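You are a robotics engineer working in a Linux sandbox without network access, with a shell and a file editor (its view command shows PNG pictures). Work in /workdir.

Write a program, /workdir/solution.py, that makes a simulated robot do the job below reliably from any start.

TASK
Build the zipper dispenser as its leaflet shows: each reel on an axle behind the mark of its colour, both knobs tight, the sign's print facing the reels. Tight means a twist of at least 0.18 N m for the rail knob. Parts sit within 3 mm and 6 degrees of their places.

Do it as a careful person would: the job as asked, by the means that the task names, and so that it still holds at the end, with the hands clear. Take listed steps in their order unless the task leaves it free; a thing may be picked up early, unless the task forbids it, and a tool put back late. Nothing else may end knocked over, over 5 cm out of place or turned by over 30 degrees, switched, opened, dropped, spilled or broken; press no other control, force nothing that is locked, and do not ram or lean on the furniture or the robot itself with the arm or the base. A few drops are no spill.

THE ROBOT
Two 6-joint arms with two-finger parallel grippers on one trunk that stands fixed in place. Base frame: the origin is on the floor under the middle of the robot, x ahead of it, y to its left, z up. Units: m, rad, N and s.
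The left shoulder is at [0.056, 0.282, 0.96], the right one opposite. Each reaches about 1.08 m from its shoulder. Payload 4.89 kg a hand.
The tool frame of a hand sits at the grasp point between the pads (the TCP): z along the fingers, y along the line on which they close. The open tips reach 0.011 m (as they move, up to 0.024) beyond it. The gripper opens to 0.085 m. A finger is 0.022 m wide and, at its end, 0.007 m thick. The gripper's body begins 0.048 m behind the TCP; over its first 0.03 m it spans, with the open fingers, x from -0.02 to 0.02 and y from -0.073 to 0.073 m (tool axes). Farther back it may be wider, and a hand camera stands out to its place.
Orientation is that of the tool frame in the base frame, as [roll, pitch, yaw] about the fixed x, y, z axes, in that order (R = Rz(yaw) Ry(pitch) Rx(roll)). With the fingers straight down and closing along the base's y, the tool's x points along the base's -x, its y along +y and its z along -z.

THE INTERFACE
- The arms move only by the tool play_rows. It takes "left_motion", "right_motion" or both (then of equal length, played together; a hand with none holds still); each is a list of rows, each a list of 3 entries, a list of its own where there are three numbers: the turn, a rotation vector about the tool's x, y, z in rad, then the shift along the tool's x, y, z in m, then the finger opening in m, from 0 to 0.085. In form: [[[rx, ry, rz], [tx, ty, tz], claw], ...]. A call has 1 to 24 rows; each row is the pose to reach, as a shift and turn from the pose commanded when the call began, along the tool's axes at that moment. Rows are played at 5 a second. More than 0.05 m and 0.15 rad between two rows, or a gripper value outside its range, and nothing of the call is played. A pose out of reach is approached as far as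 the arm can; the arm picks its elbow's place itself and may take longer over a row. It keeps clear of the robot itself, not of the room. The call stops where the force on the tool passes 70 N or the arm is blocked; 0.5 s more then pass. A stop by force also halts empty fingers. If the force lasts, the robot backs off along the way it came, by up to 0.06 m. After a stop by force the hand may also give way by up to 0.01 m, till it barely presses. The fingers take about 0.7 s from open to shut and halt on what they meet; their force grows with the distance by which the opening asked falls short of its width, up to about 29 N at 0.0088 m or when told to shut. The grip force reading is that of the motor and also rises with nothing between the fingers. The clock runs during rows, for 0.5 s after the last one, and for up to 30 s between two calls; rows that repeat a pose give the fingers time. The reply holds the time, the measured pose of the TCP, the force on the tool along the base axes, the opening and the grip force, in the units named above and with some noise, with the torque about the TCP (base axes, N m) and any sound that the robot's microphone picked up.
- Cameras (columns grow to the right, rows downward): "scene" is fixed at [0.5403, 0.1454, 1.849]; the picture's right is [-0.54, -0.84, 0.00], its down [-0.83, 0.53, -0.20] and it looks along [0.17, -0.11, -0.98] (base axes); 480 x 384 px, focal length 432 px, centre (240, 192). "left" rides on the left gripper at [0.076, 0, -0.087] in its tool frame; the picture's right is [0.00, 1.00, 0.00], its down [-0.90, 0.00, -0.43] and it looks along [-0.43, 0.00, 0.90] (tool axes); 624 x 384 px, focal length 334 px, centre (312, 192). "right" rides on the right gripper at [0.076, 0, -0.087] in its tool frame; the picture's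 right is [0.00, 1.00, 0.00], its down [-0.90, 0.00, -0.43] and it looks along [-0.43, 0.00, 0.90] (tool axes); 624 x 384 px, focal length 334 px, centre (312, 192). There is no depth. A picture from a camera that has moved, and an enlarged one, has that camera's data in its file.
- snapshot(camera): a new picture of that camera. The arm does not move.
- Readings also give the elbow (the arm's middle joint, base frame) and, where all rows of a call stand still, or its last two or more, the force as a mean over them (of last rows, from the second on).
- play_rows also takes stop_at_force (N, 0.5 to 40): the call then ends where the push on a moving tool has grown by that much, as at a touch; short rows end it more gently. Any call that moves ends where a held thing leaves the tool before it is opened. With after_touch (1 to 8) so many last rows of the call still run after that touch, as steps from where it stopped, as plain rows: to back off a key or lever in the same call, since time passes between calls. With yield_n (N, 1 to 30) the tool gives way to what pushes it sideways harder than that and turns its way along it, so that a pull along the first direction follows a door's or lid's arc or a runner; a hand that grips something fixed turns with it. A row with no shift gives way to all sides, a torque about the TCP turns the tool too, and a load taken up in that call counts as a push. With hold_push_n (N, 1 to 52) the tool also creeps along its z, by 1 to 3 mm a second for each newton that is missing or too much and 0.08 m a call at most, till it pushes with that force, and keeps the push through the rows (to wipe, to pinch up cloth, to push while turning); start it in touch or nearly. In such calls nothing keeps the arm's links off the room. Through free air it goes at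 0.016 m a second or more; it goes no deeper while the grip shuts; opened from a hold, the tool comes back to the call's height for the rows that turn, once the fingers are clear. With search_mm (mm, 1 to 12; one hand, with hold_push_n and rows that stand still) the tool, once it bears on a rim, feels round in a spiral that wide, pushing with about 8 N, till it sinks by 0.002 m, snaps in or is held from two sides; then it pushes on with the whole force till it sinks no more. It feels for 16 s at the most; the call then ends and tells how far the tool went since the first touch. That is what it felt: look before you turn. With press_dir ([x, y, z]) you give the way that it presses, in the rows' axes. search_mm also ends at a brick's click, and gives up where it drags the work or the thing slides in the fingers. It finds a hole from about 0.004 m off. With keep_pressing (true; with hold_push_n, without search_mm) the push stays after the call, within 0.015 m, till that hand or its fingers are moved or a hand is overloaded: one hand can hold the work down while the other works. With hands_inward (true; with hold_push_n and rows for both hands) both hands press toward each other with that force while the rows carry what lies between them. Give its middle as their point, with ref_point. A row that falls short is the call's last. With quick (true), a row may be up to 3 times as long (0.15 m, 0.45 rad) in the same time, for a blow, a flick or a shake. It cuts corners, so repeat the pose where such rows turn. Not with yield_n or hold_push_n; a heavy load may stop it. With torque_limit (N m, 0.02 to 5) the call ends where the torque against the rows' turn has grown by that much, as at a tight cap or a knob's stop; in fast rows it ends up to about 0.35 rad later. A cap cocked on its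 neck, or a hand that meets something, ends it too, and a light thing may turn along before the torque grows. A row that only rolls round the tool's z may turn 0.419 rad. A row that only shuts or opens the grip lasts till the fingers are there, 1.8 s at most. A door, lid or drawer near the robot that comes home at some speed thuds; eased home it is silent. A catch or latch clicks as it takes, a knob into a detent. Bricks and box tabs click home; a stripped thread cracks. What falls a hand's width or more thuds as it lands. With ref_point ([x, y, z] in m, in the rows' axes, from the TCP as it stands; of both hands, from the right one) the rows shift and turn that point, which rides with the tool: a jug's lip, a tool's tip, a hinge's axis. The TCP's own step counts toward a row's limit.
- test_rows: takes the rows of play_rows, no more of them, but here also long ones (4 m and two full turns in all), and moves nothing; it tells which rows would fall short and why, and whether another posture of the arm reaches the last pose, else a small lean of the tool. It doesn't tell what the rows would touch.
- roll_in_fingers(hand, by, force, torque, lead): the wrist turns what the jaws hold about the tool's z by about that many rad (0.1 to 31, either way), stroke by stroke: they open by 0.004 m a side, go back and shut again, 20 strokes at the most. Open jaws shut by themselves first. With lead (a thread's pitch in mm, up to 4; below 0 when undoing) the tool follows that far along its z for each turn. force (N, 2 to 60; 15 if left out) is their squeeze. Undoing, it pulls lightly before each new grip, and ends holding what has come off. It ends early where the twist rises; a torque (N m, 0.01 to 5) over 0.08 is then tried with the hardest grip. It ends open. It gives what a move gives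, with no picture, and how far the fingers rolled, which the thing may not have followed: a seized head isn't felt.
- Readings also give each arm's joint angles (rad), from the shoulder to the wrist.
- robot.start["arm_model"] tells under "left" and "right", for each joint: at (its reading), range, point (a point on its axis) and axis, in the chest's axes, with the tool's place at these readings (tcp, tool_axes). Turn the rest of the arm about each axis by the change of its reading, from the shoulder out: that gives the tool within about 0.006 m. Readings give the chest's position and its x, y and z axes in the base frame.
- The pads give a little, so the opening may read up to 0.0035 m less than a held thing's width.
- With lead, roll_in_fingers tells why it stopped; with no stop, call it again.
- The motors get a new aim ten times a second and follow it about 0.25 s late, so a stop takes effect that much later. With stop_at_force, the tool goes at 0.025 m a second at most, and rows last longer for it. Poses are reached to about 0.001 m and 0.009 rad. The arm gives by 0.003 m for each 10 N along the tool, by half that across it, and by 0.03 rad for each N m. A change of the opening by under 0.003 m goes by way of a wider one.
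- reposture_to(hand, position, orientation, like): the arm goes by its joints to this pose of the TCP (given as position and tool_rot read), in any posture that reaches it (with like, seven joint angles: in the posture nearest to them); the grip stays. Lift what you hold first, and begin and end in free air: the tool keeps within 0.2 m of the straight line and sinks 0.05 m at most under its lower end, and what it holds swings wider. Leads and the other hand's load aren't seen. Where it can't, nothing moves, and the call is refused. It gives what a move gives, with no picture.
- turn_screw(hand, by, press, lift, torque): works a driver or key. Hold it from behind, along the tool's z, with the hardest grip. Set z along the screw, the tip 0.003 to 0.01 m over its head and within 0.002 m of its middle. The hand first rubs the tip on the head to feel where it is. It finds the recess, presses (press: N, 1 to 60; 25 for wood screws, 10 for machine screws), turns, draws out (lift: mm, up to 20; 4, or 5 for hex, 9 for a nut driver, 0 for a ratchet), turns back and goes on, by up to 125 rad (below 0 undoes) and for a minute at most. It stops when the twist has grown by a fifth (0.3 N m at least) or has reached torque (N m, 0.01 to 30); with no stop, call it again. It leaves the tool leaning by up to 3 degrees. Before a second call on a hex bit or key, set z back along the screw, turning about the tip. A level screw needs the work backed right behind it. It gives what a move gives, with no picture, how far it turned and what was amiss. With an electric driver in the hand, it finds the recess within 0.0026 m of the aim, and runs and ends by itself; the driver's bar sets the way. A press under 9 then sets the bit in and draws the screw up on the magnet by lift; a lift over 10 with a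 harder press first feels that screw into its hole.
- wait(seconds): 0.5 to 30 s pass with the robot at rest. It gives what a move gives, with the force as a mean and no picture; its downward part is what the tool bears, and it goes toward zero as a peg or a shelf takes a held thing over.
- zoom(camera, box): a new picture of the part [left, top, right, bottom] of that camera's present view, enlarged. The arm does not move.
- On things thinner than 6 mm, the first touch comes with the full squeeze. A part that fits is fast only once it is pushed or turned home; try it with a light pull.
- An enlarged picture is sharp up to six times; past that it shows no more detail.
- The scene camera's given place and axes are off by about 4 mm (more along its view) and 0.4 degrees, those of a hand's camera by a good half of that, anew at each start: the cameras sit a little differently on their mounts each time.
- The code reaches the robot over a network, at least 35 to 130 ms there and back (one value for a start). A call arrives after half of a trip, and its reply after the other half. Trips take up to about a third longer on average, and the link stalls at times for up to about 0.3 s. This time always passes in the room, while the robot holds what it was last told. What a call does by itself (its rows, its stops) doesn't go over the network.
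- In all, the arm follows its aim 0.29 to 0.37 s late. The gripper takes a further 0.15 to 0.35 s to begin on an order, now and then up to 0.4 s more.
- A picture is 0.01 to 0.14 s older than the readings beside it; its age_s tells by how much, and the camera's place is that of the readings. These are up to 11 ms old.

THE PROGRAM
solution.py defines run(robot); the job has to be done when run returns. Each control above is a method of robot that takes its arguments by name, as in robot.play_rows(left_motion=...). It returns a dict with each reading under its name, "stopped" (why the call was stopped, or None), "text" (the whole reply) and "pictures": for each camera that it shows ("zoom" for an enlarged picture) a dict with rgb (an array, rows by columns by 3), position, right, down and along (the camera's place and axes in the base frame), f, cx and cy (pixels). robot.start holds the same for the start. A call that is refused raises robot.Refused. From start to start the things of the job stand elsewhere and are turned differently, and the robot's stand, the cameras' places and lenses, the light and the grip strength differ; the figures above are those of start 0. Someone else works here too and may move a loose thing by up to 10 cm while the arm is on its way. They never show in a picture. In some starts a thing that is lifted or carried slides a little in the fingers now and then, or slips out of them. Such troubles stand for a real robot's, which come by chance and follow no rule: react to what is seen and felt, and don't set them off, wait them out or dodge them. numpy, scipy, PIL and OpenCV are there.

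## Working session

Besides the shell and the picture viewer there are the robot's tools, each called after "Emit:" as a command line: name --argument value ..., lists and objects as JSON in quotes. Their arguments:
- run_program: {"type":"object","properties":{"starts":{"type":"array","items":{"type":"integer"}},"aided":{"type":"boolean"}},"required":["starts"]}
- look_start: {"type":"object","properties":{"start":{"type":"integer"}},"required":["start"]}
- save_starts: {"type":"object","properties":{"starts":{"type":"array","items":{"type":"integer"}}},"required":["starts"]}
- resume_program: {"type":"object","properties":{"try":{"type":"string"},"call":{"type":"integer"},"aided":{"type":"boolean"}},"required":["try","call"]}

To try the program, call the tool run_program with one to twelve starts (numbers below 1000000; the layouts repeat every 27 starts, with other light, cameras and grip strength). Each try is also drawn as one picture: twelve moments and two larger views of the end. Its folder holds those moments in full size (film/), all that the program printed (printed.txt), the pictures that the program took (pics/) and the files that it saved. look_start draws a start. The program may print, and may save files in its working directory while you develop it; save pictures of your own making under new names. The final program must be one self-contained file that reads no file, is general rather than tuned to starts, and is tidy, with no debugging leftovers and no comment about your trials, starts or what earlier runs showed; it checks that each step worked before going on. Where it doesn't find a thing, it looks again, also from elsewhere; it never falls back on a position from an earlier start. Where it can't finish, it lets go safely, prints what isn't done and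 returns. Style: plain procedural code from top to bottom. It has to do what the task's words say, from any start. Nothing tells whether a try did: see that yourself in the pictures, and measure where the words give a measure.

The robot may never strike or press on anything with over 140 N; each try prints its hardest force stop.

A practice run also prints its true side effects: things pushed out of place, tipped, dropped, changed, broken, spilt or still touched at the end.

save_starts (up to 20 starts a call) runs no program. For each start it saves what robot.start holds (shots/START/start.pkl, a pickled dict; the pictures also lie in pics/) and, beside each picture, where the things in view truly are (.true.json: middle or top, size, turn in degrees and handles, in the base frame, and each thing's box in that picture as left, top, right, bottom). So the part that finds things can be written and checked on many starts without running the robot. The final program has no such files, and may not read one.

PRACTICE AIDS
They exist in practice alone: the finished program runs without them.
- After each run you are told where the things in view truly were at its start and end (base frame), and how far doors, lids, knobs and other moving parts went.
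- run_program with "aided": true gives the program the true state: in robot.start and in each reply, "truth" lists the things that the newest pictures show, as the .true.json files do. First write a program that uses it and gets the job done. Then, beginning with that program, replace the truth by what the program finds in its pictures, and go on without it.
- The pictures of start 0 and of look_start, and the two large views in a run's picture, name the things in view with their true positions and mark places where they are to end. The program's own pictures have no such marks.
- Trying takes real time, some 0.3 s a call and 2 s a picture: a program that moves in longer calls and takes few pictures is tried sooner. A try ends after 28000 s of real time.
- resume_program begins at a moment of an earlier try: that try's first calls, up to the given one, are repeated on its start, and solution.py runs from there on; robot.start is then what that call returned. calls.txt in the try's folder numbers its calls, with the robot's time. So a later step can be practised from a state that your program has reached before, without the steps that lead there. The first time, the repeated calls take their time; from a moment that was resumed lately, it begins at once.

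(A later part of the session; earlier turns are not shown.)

```bash
cd /workdir; cat src/p5_grasp.py
```

```text
# ---------------------------------------------------------- planning grasps

APPROACH = 0.06
ROOM = 0.013
MOST_LEAN = 1.15
ALL_ROUND = range(0, 360, 15)
HEADINGS = [spot(turn(a * EZ), EX) for a in np.radians(ALL_ROUND)]
# Ways to grip: closing axis, width, points between the pads, how far the tips
# pass these (all in mm), and the turns of the fingers about the closing axis.
GRIPS = {
    "upright": [(EY, 24, [(0, 0, z) for z in (56, 46, 34, 16)], (3, 8, 14), range(0, 360, 10)),
                (EX, 50, [(0, 0, z) for z in (56, 46, 34, 16)], (0, 4, 8, 14), range(0, 360, 10))],
    "rail": [(EX, 16, [(0, y, 10) for y in (0, 8, -8, 16, -16, 28, -28)], (0, 3, 6), range(-40, 41, 5))],
    "knob": [(EX, 25, [(0, 0, 10)], (0, 3, 6), ALL_ROUND)],
    "axle": [(EX, 12, [(0, 0, 29)], (6,), (90, 80, 70, 60)), (EX, 12, [(0, 0, 29)], (3,), (90,)),
             (EX, 12, [(0, 0, 32)], (11,), (45,)), (EX, 12, [(0, 0, 0)], (-5.5,), (47,)),
             (EX, 12, [(0, 0, 20), (0, 0, 10)], (0, 6), (30, 20, 10, 0))],
    "reel": [(EZ, 26, [(0, 0, 0)], (-23, -27), (0,)), (EX, 84, [(0, 0, 10)], (14,), (50,))],
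    "sign": [(EX, 5, [(0, y, 135) for y in range(-60, 61, 20)], (10, 18), range(-90, 91, 10))],
}
CROWDING = [np.inf, 1.5, 0.7, 0.3, 0.1, 0.03, 0]


def is_snug(width):
    """Whether the open fingers only just pass a thing of this width."""
    return width + ROOM > WIDEST


@functools.lru_cache(None)
def grasps_for(kind):
    """Tool poses in a part's frame, the widths they grip, and how poor their hold is."""
    solids, middle, found = MODELS[kind]["solids"], middle_of({"kind": kind, "pose": np.eye(4)}), []
    for closing, width, points, depths, turns in GRIPS[kind]:
        reach = tip_reach(width * MM)
        pads = np.array([[(x, s * (width / 2 - 2), z) for x in np.linspace(-10, 10, 9) for z in np.arange(-37, 0, 2)]
                         for s in (1, -1)]) * MM + reach * EZ
        palm = skin(hand_solids(width * MM), 0.007)
        palm = palm[(palm[:, 2] < reach - 0.04) & (palm[:, 2] > -0.13)]
        for point, depth, degrees, side in itertools.product(points, depths, turns, (1, -1)):
            z = spot(turn(np.radians(degrees) * closing), -EX if closing[2] else -EZ)
            G = frame(z, np.cross(side * closing, z), np.array(point) * MM + (depth * MM - reach) * z)
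            touching = place(G, pads)[gap_to(solids, place(G, pads)) < 0]
            if len(touching) > 3 and gap_to(solids, place(G, palm)).min() > 4 * MM:
                lever = np.linalg.norm((touching.mean(0) - middle) * (10, 30 if kind == "rail" else 10, 2))
                behind_fingers = max(-spot(inv(G), middle)[0], 0)
                found.append((G, width * MM, len(touching), lever + 10 * behind_fingers + 5 * is_snug(width * MM)))
    poses, widths, touch, costs = map(np.array, zip(*found))
    return poses, widths, 0.4 * np.log(touch.max() / touch) + costs


def same_poses(kind, T):
    spins = [turn(a * EZ) for a in np.radians(ALL_ROUND)] if MODELS[kind]["round"] else [np.eye(4)]
    return np.array([T @ same @ spin for same in MODELS[kind]["same"] for spin in spins])


@functools.lru_cache(None)
def skews_for(kind):
    """Small turns of the hand off square, for tight spots, and their costs for each grasp."""
    angles = np.radians(list(itertools.product((0, 7, -7, 14, -14), (0,), (0, 8, -8, 16, -16))))
    skews = np.array([nudged(np.eye(4), np.r_[0, 0, 0, a], 0.015 * EZ) for a in angles])
    costs = []
    for G, width, _ in zip(*grasps_for(kind)):
        fingers = hand_points(round((width + ROOM) / MM))
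        gaps = gap_to(MODELS[kind]["solids"], place(G @ skews, fingers[fingers[:, 2] > -0.05]))
        costs.append(np.where(gaps.min(1) > 2.5 * MM, np.linalg.norm(angles * (7, 0, 5), axis=1), np.inf))
    return skews, np.transpose(costs)


def tool_costs(hand, tools, widths, ways, field, wanted=True, most_lean=MOST_LEAN):
    """The cost of gripping or letting go at tool poses; infinite where there is no room.

    ways holds the straight ways by which the part comes or goes.
    """
    q, reached = arm_joints(hand, tools)
    q[..., 2] = np.minimum(q[..., 2], arm_joints(hand, shift(0.035 * EZ) @ tools)[0][..., 2] + 0.04)
    lean = np.arccos(np.clip(-tools[..., 2, 2], -1, 1))
    reached &= (lean < most_lean) & wanted & (q[..., 2] > 0.3) & (np.abs(q[..., 5]) < JOINT_RANGE[5, 1] - 0.15)
    gaps, back = np.where(reached, GAPS[-1], -1.0), -APPROACH * tools[..., :3, 2]
    for by, extra in ((0 * back, ROOM), (0 * back, 0), (ways, 0), (back, ROOM), (back / 2, ROOM), (ways / 2, 0)):
        for width in np.unique(widths):
            live = (gaps >= 0) & (widths == width)
            poses = tools[live]
            poses[:, :3, 3] += np.broadcast_to(by, back.shape)[live]
            gaps[live] = np.minimum(gaps[live], clearance(
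                hand, poses, min(width + extra, WIDEST), field, [PARKED[other(hand)]]))
    crowding = np.take(CROWDING, np.searchsorted(GAPS, gaps, "right"))
    tried = sum((distance(tools, T) < 0.02) & (angle(tools, T) < 0.35) for T in STATE["tried grasps"])
    return 0.7 * lean ** 2 + 0.03 * np.abs(q[..., 5]) + strain(q) + crowding + tried


def end_costs(kind, poses, ways, field, wanted=True, most_lean=MOST_LEAN, askew=False):
    """For each hand and grasp: the least cost over these poses of a part, and the pose that has it."""
    grasps, widths, _ = grasps_for(kind)
    skews, extra = skews_for(kind) if askew else (np.eye(4)[None], 0.0)
    tools = poses[:, None, None] @ grasps @ skews[:, None]
    results = []
    for hand in HANDS:
        costs = extra + tool_costs(hand, tools, widths, np.reshape(ways, (-1, 1, 1, 3)), field,
                                   wanted & np.isfinite(extra), most_lean)
        costs, each = costs.reshape(-1, len(grasps)), np.arange(len(grasps))
        results.append((costs.min(0), tools.reshape(-1, len(grasps), 4, 4)[costs.argmin(0), each] @ inv(grasps)))
    return tuple(map(np.array, zip(*results)))


def way_out(part):
    """The straight way by which a part is lifted from where it lies."""
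    up = part["pose"][:3, 2] if part["kind"] == "sign" and part["pose"][2, 2] > 0.95 else EZ
    return up * {"reel": 0.035 + 0.02 * abs(part["pose"][2, 2]), "sign": 0.03}.get(part["kind"], 0.025)


def pick_costs(part, field, **options):
    return end_costs(part["kind"], same_poses(part["kind"], part["pose"]), way_out(part), field, **options)


def best_plan(kind, picking, placing):
    """The hand and grasp that serve best at both ends of a move."""
    grasps, widths, own = grasps_for(kind)
    costs = picking[0] + placing[0] + own
    at = np.unravel_index(costs.argmin(), costs.shape)
    return {"cost": costs[at], "hand": HANDS[at[0]], "grip": inv(grasps[at[1]]), "width": widths[at[1]],
            "from": picking[1][at], "to": placing[1][at]}


def free_spots(field):
    """Level places on the bench, the tray or the front of the base, the roomy and near ones first."""
    chart = STATE["map"]
    ground, points = np.maximum(chart["heights"], field[0]), cell_points(cv2.blur(chart["heights"], (9, 9)))
    aside = place(inv(on_base((-47, 0, 0))), points)[..., :2]
    rough = (cv2.dilate(ground, disc(0.006)) - cv2.erode(ground, disc(0.006)) > 4 * MM)
    rough |= (ground > chart["tray"] + 3 * MM) & np.any(np.abs(aside) > (0.034, 0.145), -1)
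    room = ndimage.distance_transform_edt(~rough & ndimage.binary_closing(chart["known"], disc(0.006))) * CELL
    worth = np.where(room > 0.022, np.minimum(room, 0.06) - 0.09 * np.linalg.norm(aside, axis=-1), -np.inf)
    spots = []
    while len(spots) < 9 and np.isfinite(worth.max()):
        spots.append(points[np.unravel_index(worth.argmax(), worth.shape)])
        worth[np.linalg.norm(points - spots[-1], axis=-1) < 0.13] = -np.inf
    return spots


def resting_poses(kind, field):
    """Poses in which a part can be left on a free spot, each with a cost."""
    standing, flat, on_side = np.eye(4), turn(np.pi / 2 * EX), turn(np.pi / 2 * EY)
    rests = {"upright": (standing, flat, on_side), "knob": (standing, flat), "axle": (flat, standing),
             "reel": (flat,), "rail": (), "sign": ()}[kind]
    outside, found = skin(MODELS[kind]["solids"], 0.004), []
    for at, (rank, rest) in itertools.product(free_spots(field), enumerate(rests)):
        points = place(rest, outside)
        rest = shift(-np.r_[points[:, :2].mean(0), points[:, 2].min()]) @ rest
        for yaw in np.radians(range(0, 1 if MODELS[kind]["round"] and rest[2, 2] > 0.9 else 360 if rank else 180, 30)):
            T = shift(at) @ turn(yaw * EZ) @ rest
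            if field[2][cells_of(place(T, outside))].max() < at[2] + 8 * MM:
                found.append((T, 0.3 * rank))
    return found


def likely_grasps(kind, rest, ends, count):
    """Of the grasps that keep off the ground at a resting pose, the count best for each end and turn of the fingers."""
    grasps, widths, own = grasps_for(kind)
    tips = [np.c_[np.full(len(widths), x), side * (widths / 2 + ROOM), tip_reach(widths)]
            for x in (0.011, -0.011) for side in (1, -1)]
    tools = (same_poses(kind, rest) if MODELS[kind]["round"] else rest[None])[:, None] @ grasps
    room = place(tools, np.stack(tips, 1))[..., 2].min(-1) - skin(moved(rest, MODELS[kind]["solids"]), 0.004)[:, 2].min()
    clear = np.any((room > 1.2 * MM) & (tools[..., 2, 2] < 0), 0)
    alike, likely = grasps[:, :3, :3].reshape(-1, 9) @ grasps[:, :3, :3].reshape(-1, 9).T > 2.9999, False
    for end in ends:
        costs = np.where(clear, end + own, np.inf)
        likely |= np.isfinite(costs) & ((alike & (costs < costs[:, None])).sum(1) < count)
    return likely


def plan_by_way_of_rest(kind, picking, placing, field, breadth):
    """The first move of the cheapest chain that takes a part to its goal by way of up to three free spots."""
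    rests, likely, onward = [], {}, placing[0]
    for T, cost in resting_poses(kind, field):
        if cost not in likely:
            likely[cost] = likely_grasps(kind, T, (picking[0].min(0), placing[0].min(0), 0), breadth)
        rests.append((*pick_costs({"kind": kind, "pose": T}, field, wanted=likely[cost]), cost + 1.5))
    for _ in range(3):
        ends = [(costs + (costs + onward + grasps_for(kind)[2]).min() + cost, poses) for costs, poses, cost in rests]
        onward = np.min([onward] + [costs for costs, _ in ends], 0)
    plans = [dict(best_plan(kind, picking, end), rest=True) for end in ends]
    return min(plans, key=lambda plan: plan["cost"], default={"cost": np.inf})


def plan_move(part, goals, ways, most_lean):
    """How a part is best gripped, and whether it goes to a goal at once or is first set down.

    The search widens while its best plan is poor.
    """
    kind, field, plans = part["kind"], obstacles([part]), []
    placing = end_costs(kind, goals, ways, field, most_lean=most_lean)
    if np.isinf(placing[0].min()):
        raise Trouble(f"there is no room at the {kind}'s place")
    for poor, askew, breadth in ((0, False, 2), (4.5, True, 2), (9, True, 16)):
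        if all(plan["cost"] > poor for plan in plans):
            picking = pick_costs(part, field, most_lean=max(most_lean, MOST_LEAN), askew=askew and not MODELS[kind]["round"])
            plans.append(best_plan(kind, picking, placing))
            if plans[-1]["cost"] > 3.5 and np.isfinite(picking[0]).any():
                plans.append(plan_by_way_of_rest(kind, picking, placing, field, breadth))
    return min(plans, key=lambda plan: plan["cost"])


# ---------------------------------------------------------- handling parts

def let_go(hand):
    """Opens the fingers and backs the hand off along them."""
    part = STATE["held"].pop(hand, None)
    set_claw(hand, (part["width"] if part else float(reading(hand, "grip_width"))) + ROOM)
    if part and is_snug(part["width"]):
        go_straight(hand, shift(0.025 * EZ) @ STATE["aim"][hand], 0.005)
    backs = [tool(hand) @ shift(-back * APPROACH * EZ) for back in (1, 0.7, 0.4, 0.1)]
    go_straight(hand, next((T for T in backs if arm_joints(hand, T)[1]), backs[-1]), 0.012)


def excess_width(hand):
    return float(reading(hand, "grip_width")) - STATE["held"][hand]["width"]


def play_in_fingers(hand):
    """How far a held part may have shifted and turned; more where it sits askew between the pads."""
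    askew = np.clip(excess_width(hand) / 0.004 - 0.25, 0, 1)
    return np.array([0.004, 0.0005, 0.004, 0.01, 0.1, 0.01]) + askew * np.array([0, 0.002, 0, 0.08, 0, 0.08])


def check_hold(hand):
    if not -4.2 * MM < excess_width(hand) < 9 * MM:
        raise Trouble(f"the {STATE['held'][hand]['kind']} isn't in the fingers")


def own_view(hand):
    """A view of the held part by the hand that holds it."""
    part = STATE["held"][hand]
    point = spot(tool(hand), 0.035 * EZ) if part["kind"] in ("rail", "sign") else middle_of(part)
    return picture(hand, point, {"knob": 0.14, "axle": 0.14, "rail": 0.3, "sign": 0.3}.get(part["kind"], 0.2))


def find_in_fingers(hand, views, others, at, good):
    """The held part as these views show it, its hand being at that pose, and whether it has slipped.

    A slip has to explain the views clearly better than the grip as it was.
    """
    part, slack = STATE["held"][hand], play_in_fingers(hand)
    part = dict(part, pose=at @ part["grip"])
    still = fit(part, views, 2.5 * MM, others, slack * (0.25, 0.8, 0.25, 0.5, 0.15, 0.5), at)
    best = still if still["support"] >= good else refit(part, views, others, slack, at, good)
    # A knob looks much the same however it is turned.
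    if best["support"] < min(good, 0.7) and part["kind"] != "knob":
        grip = part["grip"] if excess_width(hand) > 2 * MM else part["square grip"]
        poses = [at @ nudged(grip, np.r_[0, 0, 0, a * EY], 0.01 * EZ) for a in np.radians(np.arange(-96, 97, 4))]
        shifts = np.array([(x, 0, z) for x in range(-26, 27, 2) for z in range(-26, 31, 2)]) * MM @ at[:3, :3].T
        pads = place(at, np.array([(x, 0, z) for x in (-10, 0, 10) for z in range(-12, 25, 4)]) * MM)
        for T in scan(best, views, others, poses, shifts)[:12]:
            tried = fit(dict(part, pose=T), views, 3 * MM, others, slack, at)
            if tried["support"] > best["support"] + 0.08 and gap_to(solids_of(tried), pads).min() < 5 * MM:
                best = tried
    slipped = best["support"] > max(still["support"] + 0.08, 0.42)
    return best if slipped else still, slipped


def check_grip(hand):
    """Makes sure that the part is still held; where it may have slipped far, the other camera looks too."""
    check_hold(hand)
    part, views = STATE["held"][hand], [dict(own_view(hand), slack=0.2 * MM)]
    seen, slipped = find_in_fingers(hand, views, all_solids([part]), tool(hand), 0.6)
    slipped &= np.linalg.norm(middle_of(seen) - middle_of(part)) > 3 * MM or angle(seen["pose"], part["pose"]) > 0.05
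    if slipped or (seen["shown"] > 30 and seen["support"] < 0.42):
        points = skin(solids_of(part), 0.02)
        for _ in range(2):
            view = look(other(hand), points, 0.1 + 1.5 * np.ptp(points, axis=0).max(), (), views, 0.9, [tool(hand)])
            views += [dict(view, slack=1.2 * MM)] if view else []
        seen, slipped = find_in_fingers(hand, views, all_solids([part]), tool(hand), 0.7)
        park(other(hand))
    if seen["shown"] > 30 and seen["support"] < 0.38:
        raise Trouble(f"it doesn't show how the {part['kind']} sits in the fingers", part)
    if slipped:
        part["pose"], part["grip"] = seen["pose"], inv(tool(hand)) @ seen["pose"]


def take_hold(part, plan):
    """Closes a hand on a part, after a last look at where that lies."""
    hand, grasp = plan["hand"], plan["from"] @ inv(plan["grip"])
    STATE["tried grasps"].append(grasp)
    park(other(hand))
    set_claw(hand, plan["width"] + ROOM)
    if not travel(hand, grasp @ shift(-APPROACH * EZ)):
        raise Trouble(f"there is no way to the {part['kind']}", part)
    view = picture(hand, spot(grasp, 0.015 * EZ), 0.4 if part["kind"] in ("rail", "sign") else 0.16)
    seen = refit(part, [dict(view, slack=0.1 * MM)], all_solids([part]), (0.001,) * 3 + (0.01,) * 3)
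    if seen["shown"] > 30 and seen["support"] < 0.35:
        raise Trouble(f"the {part['kind']} has been moved", part)
    change = seen["pose"] @ inv(part["pose"]) if seen["shown"] > 30 else np.eye(4)
    lying = min(same_poses(part["kind"], part["pose"]), key=lambda T: angle(T, plan["from"]))
    grasp, lying = change @ grasp, change @ lying
    settle(hand, grasp @ shift(-APPROACH * EZ))
    go_straight(hand, grasp, 0.005, stop_at_force=5)
    if distance(tool(hand), grasp) > 4 * MM:
        go_straight(hand, grasp @ shift(-APPROACH * EZ))
        raise Trouble(f"the fingers met something at the {part['kind']}", part)
    excess = set_claw(hand, 0) - plan["width"]
    # Fingers that come askew either turn the part square or hold it as it lies.
    part.update(pose=lying if excess > 2 * MM else change @ plan["from"], home=lying, grasp=grasp, width=plan["width"])
    part["grip"], part["square grip"] = inv(tool(hand)) @ part["pose"], plan["grip"]
    STATE["held"][hand] = part
    if not -4.2 * MM < excess < 9 * MM:
        let_go(hand)
        raise Trouble(f"the fingers missed the {part['kind']}", part)


def pick_up(part, plan):
    hand, way = plan["hand"], way_out(part)
    take_hold(part, plan)
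    if go_straight(hand, shift(way) @ STATE["aim"][hand], 0.005, stop_at_force=20):
        slide(hand, part["home"], 0.004, stop_at_force=4)
        let_go(hand)
        raise Trouble(f"the {part['kind']} didn't come up", part)
    check_grip(hand)


def tool_for(hand, T):
    """The pose of the hand that puts its part at T."""
    return T @ inv(STATE["held"][hand]["grip"])


def slide(hand, T, stride, **options):
    """Shifts the held part to the place of T without turning the hand."""
    lever = (STATE["held"][hand]["pose"] - tool(hand))[:3, 3]
    return go_straight(hand, pose(STATE["aim"][hand][:3, :3], T[:3, 3] - lever), stride, **options)


def is_near(hand, T):
    """Whether a small move of the hand puts its part at T."""
    return distance(tool(hand), tool_for(hand, T)) < 8 * MM and angle(tool(hand), tool_for(hand, T)) < 0.11


def carry(hand, goal, way):
    """Brings the held part to where its straight way to the goal begins; tells what stopped it there, if anything."""
    part = STATE["held"][hand]
    for _ in range(4):
        extras = np.array([0.015, 0.008, 0.002])
        halts = np.array([shift(way + extra * unit(way)) @ goal for extra in extras])
        gaps = np.minimum(gauge(hand, obstacles([part]))(tool_for(hand, halts)), 2 * MM)
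        order = np.lexsort((np.where(gaps < 0, extras, -extras), -gaps))
        halt = next((T for T in halts[order] if travel(hand, tool_for(hand, T))), None)
        if halt is None:
            raise Trouble(f"there is no way for the {part['kind']}", part)
        check_grip(hand)
        if is_near(hand, halt):
            settle(hand, tool_for(hand, halt))
            return slide(hand, shift(way) @ goal, 0.004, stop_at_force=4)
    raise Trouble(f"the {part['kind']} keeps slipping in the fingers", part)


def take_aim(hand, anchor, seat, sights):
    """Where the hand's own readings have the held part's seat on an anchor, as both cameras see these two.

    sights are sets of points that the other hand is to look at.
    """
    part = STATE["held"][hand]
    others, views, end = all_solids([part, anchor]), [own_view(hand)], tool_for(hand, anchor["pose"] @ seat)
    for points in sights:
        view = look(other(hand), points, 0.17, (), views, 0.9, [tool(hand), end, end @ shift(-APPROACH * EZ)])
        views += [view] if view else []
    views = against(anchor, views, others + solids_of(part))
    if max(view["support"] for view in views) < 0.45:
        raise Trouble(f"the {anchor['kind']} isn't where it was")
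    at = views[0]["correction"] @ tool(hand)
    seen, slipped = find_in_fingers(hand, views, others + solids_of(anchor), at, 0.8)
    if seen["support"] > 0.42 and (slipped or len(views) > 1):
        part["grip"] = inv(at) @ seen["pose"]
    return inv(views[0]["correction"]) @ anchor["pose"] @ seat


def push(hand, goal, way, force, stride=1.5 * MM, beyond=3 * MM):
    """Moves the held part toward its goal till it meets a force; gives the distance left."""
    slide(hand, shift(-beyond * unit(way)) @ goal, stride, stop_at_force=force)
    check_hold(hand)
    return (STATE["held"][hand]["pose"] - goal)[:3, 3] @ unit(way)


def wiggle(hand, way):
    """Rubs the held part round under a light push, so that it drops into the hole on whose rim it stands."""
    t = np.linspace(0, 1, 22)
    radius = np.interp(t, (0, 0.3, 0.85, 1), (0, 2, 3.5, 0))
    steps = np.c_[radius * np.cos(16 * t), radius * np.sin(16 * t), np.full(len(t), -2.5)] * MM
    play(hand, [shift(step) @ STATE["aim"][hand] for step in place(frame(way, EX), steps)], stop_at_force=12)


def set_down(hand, goal, way=0.008 * EZ):
    """Lowers the held part till it rests, and lets go."""
    if not carry(hand, goal, way) and push(hand, goal, way, 2.5, 1 * MM, 0.02) > 0.012:
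        wiggle(hand, way)
        push(hand, goal, way, 2.5, 1 * MM, 0.02)
    let_go(hand)


def put_aside(hand, worth_of_home=1):
    """Leaves the held part on a free spot or where it came from."""
    part = STATE["held"][hand]
    kind, home, field = part["kind"], part["home"], obstacles([part])
    homes = [home] + [frame(EZ, home[:3, 0], home[:3, 3])] * (kind == "sign" and home[2, 2] > 0.95)
    choices = resting_poses(kind, field) + [(T, 1 if kind == "upright" else -worth_of_home) for T in homes]
    choices = [(same, cost) for T, cost in choices for same in same_poses(kind, T)]
    goals, costs = map(np.array, zip(*choices, (part["grasp"] @ part["grip"], 20)))
    way = way_out(dict(part, pose=home))
    costs = costs + tool_costs(hand, tool_for(hand, goals), part["width"], way, field, most_lean=1.6)
    if np.isinf(costs.min()):
        raise Trouble(f"there is no place for the {kind}")
    set_down(hand, goals[costs.argmin()], way)


def clear_hands():
    """Sets down what a hand still holds, and parks both arms."""
    for hand in list(STATE["held"]):
        try:
            check_hold(hand)
            put_aside(hand)
        except Trouble:
            if reading(hand, "grip_width") > 1.5 * MM:
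                drop = spot(tool(hand), 0.025 * EZ)[2] - STATE["map"]["bench"]
                go_straight(hand, shift(-drop * EZ) @ STATE["aim"][hand], 0.004, stop_at_force=3)
            let_go(hand)
    for hand in sorted(HANDS, key=lambda hand: -tool(hand)[2, 3]):
        park(hand)


def come_before(poses, opening, part, onward=0 * EZ):
    """Brings a hand in front of the best of these poses at a part, with room to go onward; gives that hand or None."""
    field = obstacles([part])
    costs = np.array([tool_costs(hand, poses, max(opening - ROOM, 0), onward, field) for hand in HANDS])
    order = np.argsort(costs, None, "stable")[:min(np.isfinite(costs).sum(), 4)]
    for side, n in zip(*np.unravel_index(order, costs.shape)):
        hand = HANDS[side]
        park(other(hand))
        set_claw(hand, opening)
        if travel(hand, poses[n] @ shift(-APPROACH * EZ)):
            settle(hand, poses[n] @ shift(-APPROACH * EZ))
            return hand
    return None


def drag_clear(part):
    """Presses on a part that leaves the fingers no room, and draws it toward the open."""
    field, points = obstacles([part]), skin(solids_of(part), 0.005)

    def worth(step):
        swept = points + np.outer((0.3, 0.6, 1), step)[:, None] + 4 * MM * EZ
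        gripping = pick_costs(dict(part, pose=shift(step) @ part["pose"]), field)[0].min()
        return 200 * np.mean(swept[..., 2] < field[0][cells_of(swept)]) + min(gripping, 20)

    top = points[points[:, 2] > points[:, 2].max() - 2 * MM].mean(0)
    for step in sorted((0.032 * heading for heading in HEADINGS), key=worth)[:8]:
        ways = [unit(lean * unit(step) + EZ) for lean in (0, 0.2, 0.4)]
        presses = [frame(-way, x, top + tip_reach(0) * way) @ shift(aside * MM * EX)
                   for aside in (0, 2, -2, 4, -4, 6, -6, 8, -8) for way in ways for x in HEADINGS]
        hand = come_before(np.array(presses), 0, part, step)
        if hand:
            break
    else:
        raise Trouble(f"there is no way to the {part['kind']}")
    over = STATE["aim"][hand]
    if go_straight(hand, over @ shift((APPROACH + 4 * MM) * EZ), 0.004, stop_at_force=3):
        go_straight(hand, shift(step) @ STATE["aim"][hand], 0.003, hold_push_n=5)
        STATE["aim"][hand] = tool(hand)
        part["pose"] = shift(step) @ part["pose"]
    go_straight(hand, STATE["aim"][hand] @ shift(-APPROACH * EZ))


def candidates(kind, goals, ways):
    """The loose parts of a kind, each seen from close by: any on the base, then the easiest, then the doubtful."""
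    def effort(part):
        field = obstacles([part])
        plan = best_plan(kind, pick_costs(part, field), end_costs(kind, goals, ways, field))
        return not lies_on_base(part), plan["cost"]

    loose = loose_parts(kind)
    loose += confirmed_doubts(kind, lambda part: lies_on_base(part) and part["support"] > 0.35)
    for part in sorted(loose, key=effort) if len(loose) > 1 else loose:
        if not inspect(part):
            raise Trouble(f"the {kind} isn't where it was")
        yield part
    yield from confirmed_doubts(kind)


def fetch(parts, anchor, goals, ways, most_lean=MOST_LEAN):
    """Picks up one of these parts so that it can go to one of the goals; gives the hand and its seat on the anchor."""
    hemmed_in = []
    for part in parts:
        for _ in range(5):
            plan = plan_move(part, goals, ways, most_lean)
            if np.isinf(plan["cost"]):
                hemmed_in += [part] * (part["kind"] not in ("reel", "sign"))
                break
            pick_up(part, plan)
            if not plan.get("rest"):
                return plan["hand"], inv(anchor["pose"]) @ plan["to"]
            set_down(plan["hand"], plan["to"])
            if not inspect(part):
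                raise Trouble(f"the {part['kind']} didn't stay where it was laid")
        if hemmed_in and lies_on_base(hemmed_in[0]):
            break
    if hemmed_in:
        drag_clear(hemmed_in[0])
        raise Trouble(f"the {hemmed_in[0]['kind']} had to be drawn clear", hemmed_in[0])
    raise Trouble("no such part is to be seen where it can be gripped")
```

```bash
cd /workdir; cat src/p4_survey.py
```

```text
# --------------------------------------------------------------- surveying

COUNTS = {"sign": 1, "reel": 4, "rail": 1, "upright": 5, "axle": 4, "knob": 2}
# How well a fit has to be borne out; the racks' edges are much like an upright's.
CREDIBLE = collections.defaultdict(lambda: 0.49, upright=0.56)
# How far from its seat a part may seem (mm); the height of a black knob shows poorly.
SEATED = {"upright": 2.8, "rail": 2.8, "knob": 4.5, "reel": 2.8, "sign": 2.2}


def blank_map(base):
    """Until the bench is mapped, the arms keep high above it and the left one keeps in."""
    STATE["corner"] = base + MAP_CORNER
    heights = np.full(MAP_CELLS[:2], base[2] + 0.145, np.float32)
    x, y, _ = np.moveaxis(cell_points(heights), -1, 0)
    unseen = np.clip(2 * (x - base[0] - 0.2), 0, 0.11) + 2.0 * (y > 0.14 - SHOULDER[1])
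    STATE["map"], STATE["parts"] = {"clutter": heights, "unseen": unseen, "fringe": False}, []


def views_from_above():
    """Wide views of the bench from high up, for when the base hasn't been seen."""
    views = [make_view(call("snapshot", camera="scene")["pictures"]["scene"], "scene")]
    for hand in HANDS:
        for y in STATE["chance"].uniform(-0.1, 0.1) + np.array([-0.3, -0.05]):
            eye, middle = spot(MIRROR[hand], (0.55, y, 1.25)), spot(MIRROR[hand], (0.8, y, 0.75))
            if go_to_best(hand, poses_that_show([eye], middle), 0):
                views.append(picture(hand))
        park(hand)
    return views


def find_base():
    """Locates the base, calibrates the cameras on it from close by, and reads its colour marks."""
    score, T = search_base(views_from_above() if "map" in STATE else list(STATE["lens"].values()))
    middle = T[:3, 3] if score > 0.3 else np.array([0.8, 0, 0.86])
    blank_map(middle)
    if score <= 0.3:
        raise Trouble("the base is not to be seen")
    STATE["base"], views = {"kind": "base", "pose": T, "model": dict(MODELS["base"])}, []
    for hand in HANDS:
        STATE["mount"][hand] = np.eye(4)
        for eye, roll in (((-0.2, -0.05, 0.28), 0), ((-0.05, -0.2, 0.28), -1.5), ((-0.02, -0.05, 0.33), -2.8),
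                          ((-0.12, -0.12, 0.3), 1.5), ((0, -0.1, 0.32), 2.8), ((-0.2, 0.08, 0.28), 0.5)):
            eyes = middle + np.outer((1, 1.15), spot(MIRROR[hand], eye))
            if go_to_best(hand, poses_that_show(eyes, middle), np.array([[0], [0.2]]), roll=roll):
                views.append(picture(hand, middle, 0.42))
        park(hand)
    if len(views) < 6 or calibrate(views, np.array([8, 8, 6, 5, 4, 3, 2, 1.5, 1, 1]) * MM) < 0.5:
        raise Trouble("the base doesn't show clearly")
    field = np.array([(x, y, 0) for x in (-2, 0, 2) for y in (-8, -4, 0, 4, 8)]) * MM
    STATE["hues"] = {mark: hue(colour_at(views, place(on_base(mark), field))) for mark in MARKS}
    STATE["base views"] = views


def sweep(hand, rows):
    """Pictures from a grid over the bench, its rows running out as far as the arm reaches."""
    base, field, views = STATE["base"]["pose"][:3, 3], obstacles(), []
    for n, y in enumerate(rows):
        def poses_at(x):
            return poses_that_show([base + (x, y, 0.35)], base + (0.85 * x, y, 0))

        reached = [x for x in np.arange(-0.225, 0.251, 0.025) if np.any(
            clearance(hand, poses_at(x), 0, field, [PARKED[other(hand)]]) >= GAPS[-1])]
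        if reached:
            count = int(np.ceil((reached[-1] - reached[0]) / 0.101)) + 1
            for x in np.linspace(reached[0], reached[-1], count)[::(-1) ** n]:
                # Neighbouring pictures overlap best where the camera keeps one heading.
                if go_to_best(hand, poses_at(x), -4 * poses_at(x)[..., :3, 0] @ (EX + EY)):
                    views.append(picture(hand))
    park(hand)
    return views


def riders():
    """The placed parts that aren't fast on the base."""
    return {step: part for step, part in STATE["placed"].items() if part["kind"] in ("reel", "sign")}


def follow(anchor, views, others, guess, least=0):
    """Moves a part that was pushed along the bench by least or more to where the views show it; False if they don't."""
    seen = refit(dict(anchor, pose=guess), views, others, (0.003, 0.003, 1e-4, 1e-4, 1e-4, 0.015))
    away, turned = offness(seen, anchor["pose"])
    if seen["support"] > 0.45 and away + 0.1 * turned >= least:
        anchor["pose"] = seen["pose"]
        for part in riders().values():
            part["pose"] = STATE["base"]["pose"] @ part["seat"]
    return seen["support"] > 0.45


def against(anchor, views, others):
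    """Views with their cameras' poses set by a part, once that has been followed."""
    follow(anchor, views, others, anchor["pose"], 2.5 * MM)
    return [on_anchor(view, anchor, others) for view in views]


def follow_base(views):
    """Finds the base again in views from above."""
    base = STATE["base"]
    for moved_far in (False, True):
        guess = search_base(views)[1] if moved_far else base["pose"]
        guess = shift((base["pose"] - guess)[2, 3] * EZ) @ guess
        on_top = [solid for part in riders().values() for solid in solids_of(dict(part, pose=guess @ part["seat"]))]
        near = nearest_views(views, guess[:3, 3], 8)
        if near and follow(base, near, on_top, guess):
            return
    raise Trouble("the base is not to be seen")


def close_views(part, count, earlier=()):
    """Views of a part from several sides."""
    hand, points = nearer_hand(middle_of(part)), skin(solids_of(part), 0.012)
    points = points[points[:, 2] >= middle_of(part)[2]]
    points = points[::len(points) // 60 + 1]
    width, views = 0.05 + 1.7 * np.ptp(points, axis=0).max(), list(earlier)
    for _ in range(count):
        view = look(hand, points, width, [part], views) or look(other(hand), points, width, [part], views)
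        views += [view] if view else []
    return views


def levelled(part, views, others):
    """The best fit of a knob or rail that rests on a face, since their lean and roll show poorly."""
    along = part["pose"][:3, 1] if part["kind"] == "rail" else EY
    level = frame(np.cross(np.cross(along, EZ), along), np.cross(along, EZ), middle_of(part))
    slack = (0.003,) * 3 + ((0.02, 0.005, 0.02) if part["kind"] == "rail" else (1e-4,) * 3)
    rests = [level @ turn(np.radians(roll) * EY) @ shift(-0.01 * EZ)
             for roll in range(0, 360, 90 if part["kind"] == "rail" else 180)]
    fits = [refit(dict(part, pose=T), views, others, slack, level) for T in rests]
    return max(fits, key=lambda p: p["support"] + 0.03 * p["pose"][2, 2])


def end_for_end(knob):
    return dict(knob, pose=knob["pose"] @ shift(0.02 * EZ) @ turn(np.pi * EX))


def rival_fits(part, views, others, slack):
    """Fits that begin at several leans of a sign, or at several shifts of an axle along its length."""
    changes = {"sign": [turn(lean * EY) for lean in np.linspace(-0.12, 0.12, 13)],
               "axle": [shift(z * EZ) for z in np.linspace(-0.012, 0.012, 7)]}.get(part["kind"], ())
    return [fit(dict(part, pose=part["pose"] @ change), views, 2.5 * MM, others, slack, part["pose"])
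            for change in changes]


def best_fit(part, views, others):
    """A loose part's pose in close views."""
    starts = [part, end_for_end(part)] if part["kind"] == "knob" else [part]
    fits = [refit(start, views, others, (0.004,) * 3 + (0.1,) * 3, good=0.7) for start in starts]
    best = max(fits + rival_fits(part, views, others, (0.002,) * 3 + (0.02,) * 3), key=lambda p: p["support"])
    best = improve(best, views, others, 0.7, 40)
    if part["kind"] in ("knob", "rail"):
        level = max((levelled(start, views, others) for start in (part, best)), key=lambda p: p["support"])
        return level if level["support"] > best["support"] - 0.1 else best
    return best


def inspect(part):
    """Fits a part to close views; False if it isn't there."""
    views = []
    for count, enough in ((2, 0.64), (1, CREDIBLE[part["kind"]])):
        views = close_views(part, count, views)
        best = best_fit(part, views, all_solids([part])) if views else {"support": 0}
        if best["support"] >= enough:
            part.update(best, views=views)
            return True
    STATE["refuted"].append((part["kind"], middle_of(part)))
    return False


def against_base(views):
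    return against(STATE["base"], views, all_solids([STATE["base"]]))


def is_seated(part, views):
    """Whether a part sits at its seat on the base, as these views show or else closer ones."""
    for closer in (False, True):
        views = against_base(close_views(part, 3)) if closer else views
        part["pose"], others = STATE["base"]["pose"] @ part["seat"], all_solids([part])
        if views:
            fits = [refit(part, views, others, (0.003,) * 3 + (0.02,) * 3, part["pose"])]
            seen = max(fits + rival_fits(part, views, others, (0.001,) * 3 + (0.01,) * 3), key=lambda p: p["support"])
            away = np.linalg.norm(middle_of(seen) - middle_of(part))
            if seen["support"] > 0.42 and away < SEATED[part["kind"]] * MM and offness(seen, part["pose"])[1] < 0.08:
                return True
    return False


def check_placed(views):
    """Strikes off the parts that no longer sit in their places."""
    for step, part in riders().items():
        if not is_seated(part, nearest_views(views, middle_of(part), 8)):
            del STATE["placed"][step]
            forget(part)


def find_loose_parts():
    """Looks in the map for the parts that aren't placed, lying in the usual ways or else oddly."""
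    STATE["doubtful"] = []
    for odd, (kind, count) in itertools.product((False, True), COUNTS.items()):
        used = [part["kind"] for part in STATE["placed"].values()]
        count -= len(loose_parts(kind)) + used.count("reel" if kind == "axle" else kind)
        found = search_parts(kind, count + 2, STATE["parts"], odd) if count > 0 else []
        for rank, part in enumerate(found):
            refuted = any(k == kind and np.linalg.norm(at - middle_of(part)) < 0.01 for k, at in STATE["refuted"])
            if rank < count and part["support"] > CREDIBLE[kind] and not refuted:
                adopt(part)
            else:
                STATE["doubtful"].append(part)
    STATE["doubtful"].sort(key=lambda part: -part["support"] - 0.3 * part["likeness"])


def survey():
    """Maps the bench and finds the parts."""
    first = "doubtful" not in STATE
    blank_map(STATE["base"]["pose"][:3, 3])
    for hand in HANDS:
        set_claw(hand, 0)
    rows = np.arange(-0.54, 0.46, 0.09) + STATE["chance"].uniform(-0.02, 0.02)
    views = sweep("right", rows[:7]) + sweep("left", rows[6:])
    if first:
        calibrate(views + STATE["base views"], np.array([1.5, 1, 1, 1]) * MM)
    else:
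        follow_base(views)
    STATE["map"] = make_map(views)
    for part in [STATE["base"], *riders().values()]:
        adopt(part)
    check_placed(views)
    find_loose_parts()


def loose_parts(kind):
    placed = STATE["placed"].values()
    return [part for part in STATE["parts"] if part["kind"] == kind and not any(part is p for p in placed)]


def lies_on_base(part):
    return np.all(np.abs(spot(inv(STATE["base"]["pose"]), middle_of(part))[:2]) < (0.09, 0.155))


def confirmed_doubts(kind, wanted=bool):
    """Looks closely at the likeliest doubtful finds of a kind, and gives those that are real."""
    for part in [part for part in STATE["doubtful"] if part["kind"] == kind and wanted(part)][:3]:
        STATE["doubtful"] = [rest for rest in STATE["doubtful"] if rest is not part]
        if gap_to(all_solids(), middle_of(part)) > 0 and inspect(part):
            adopt(part)
            yield part
```

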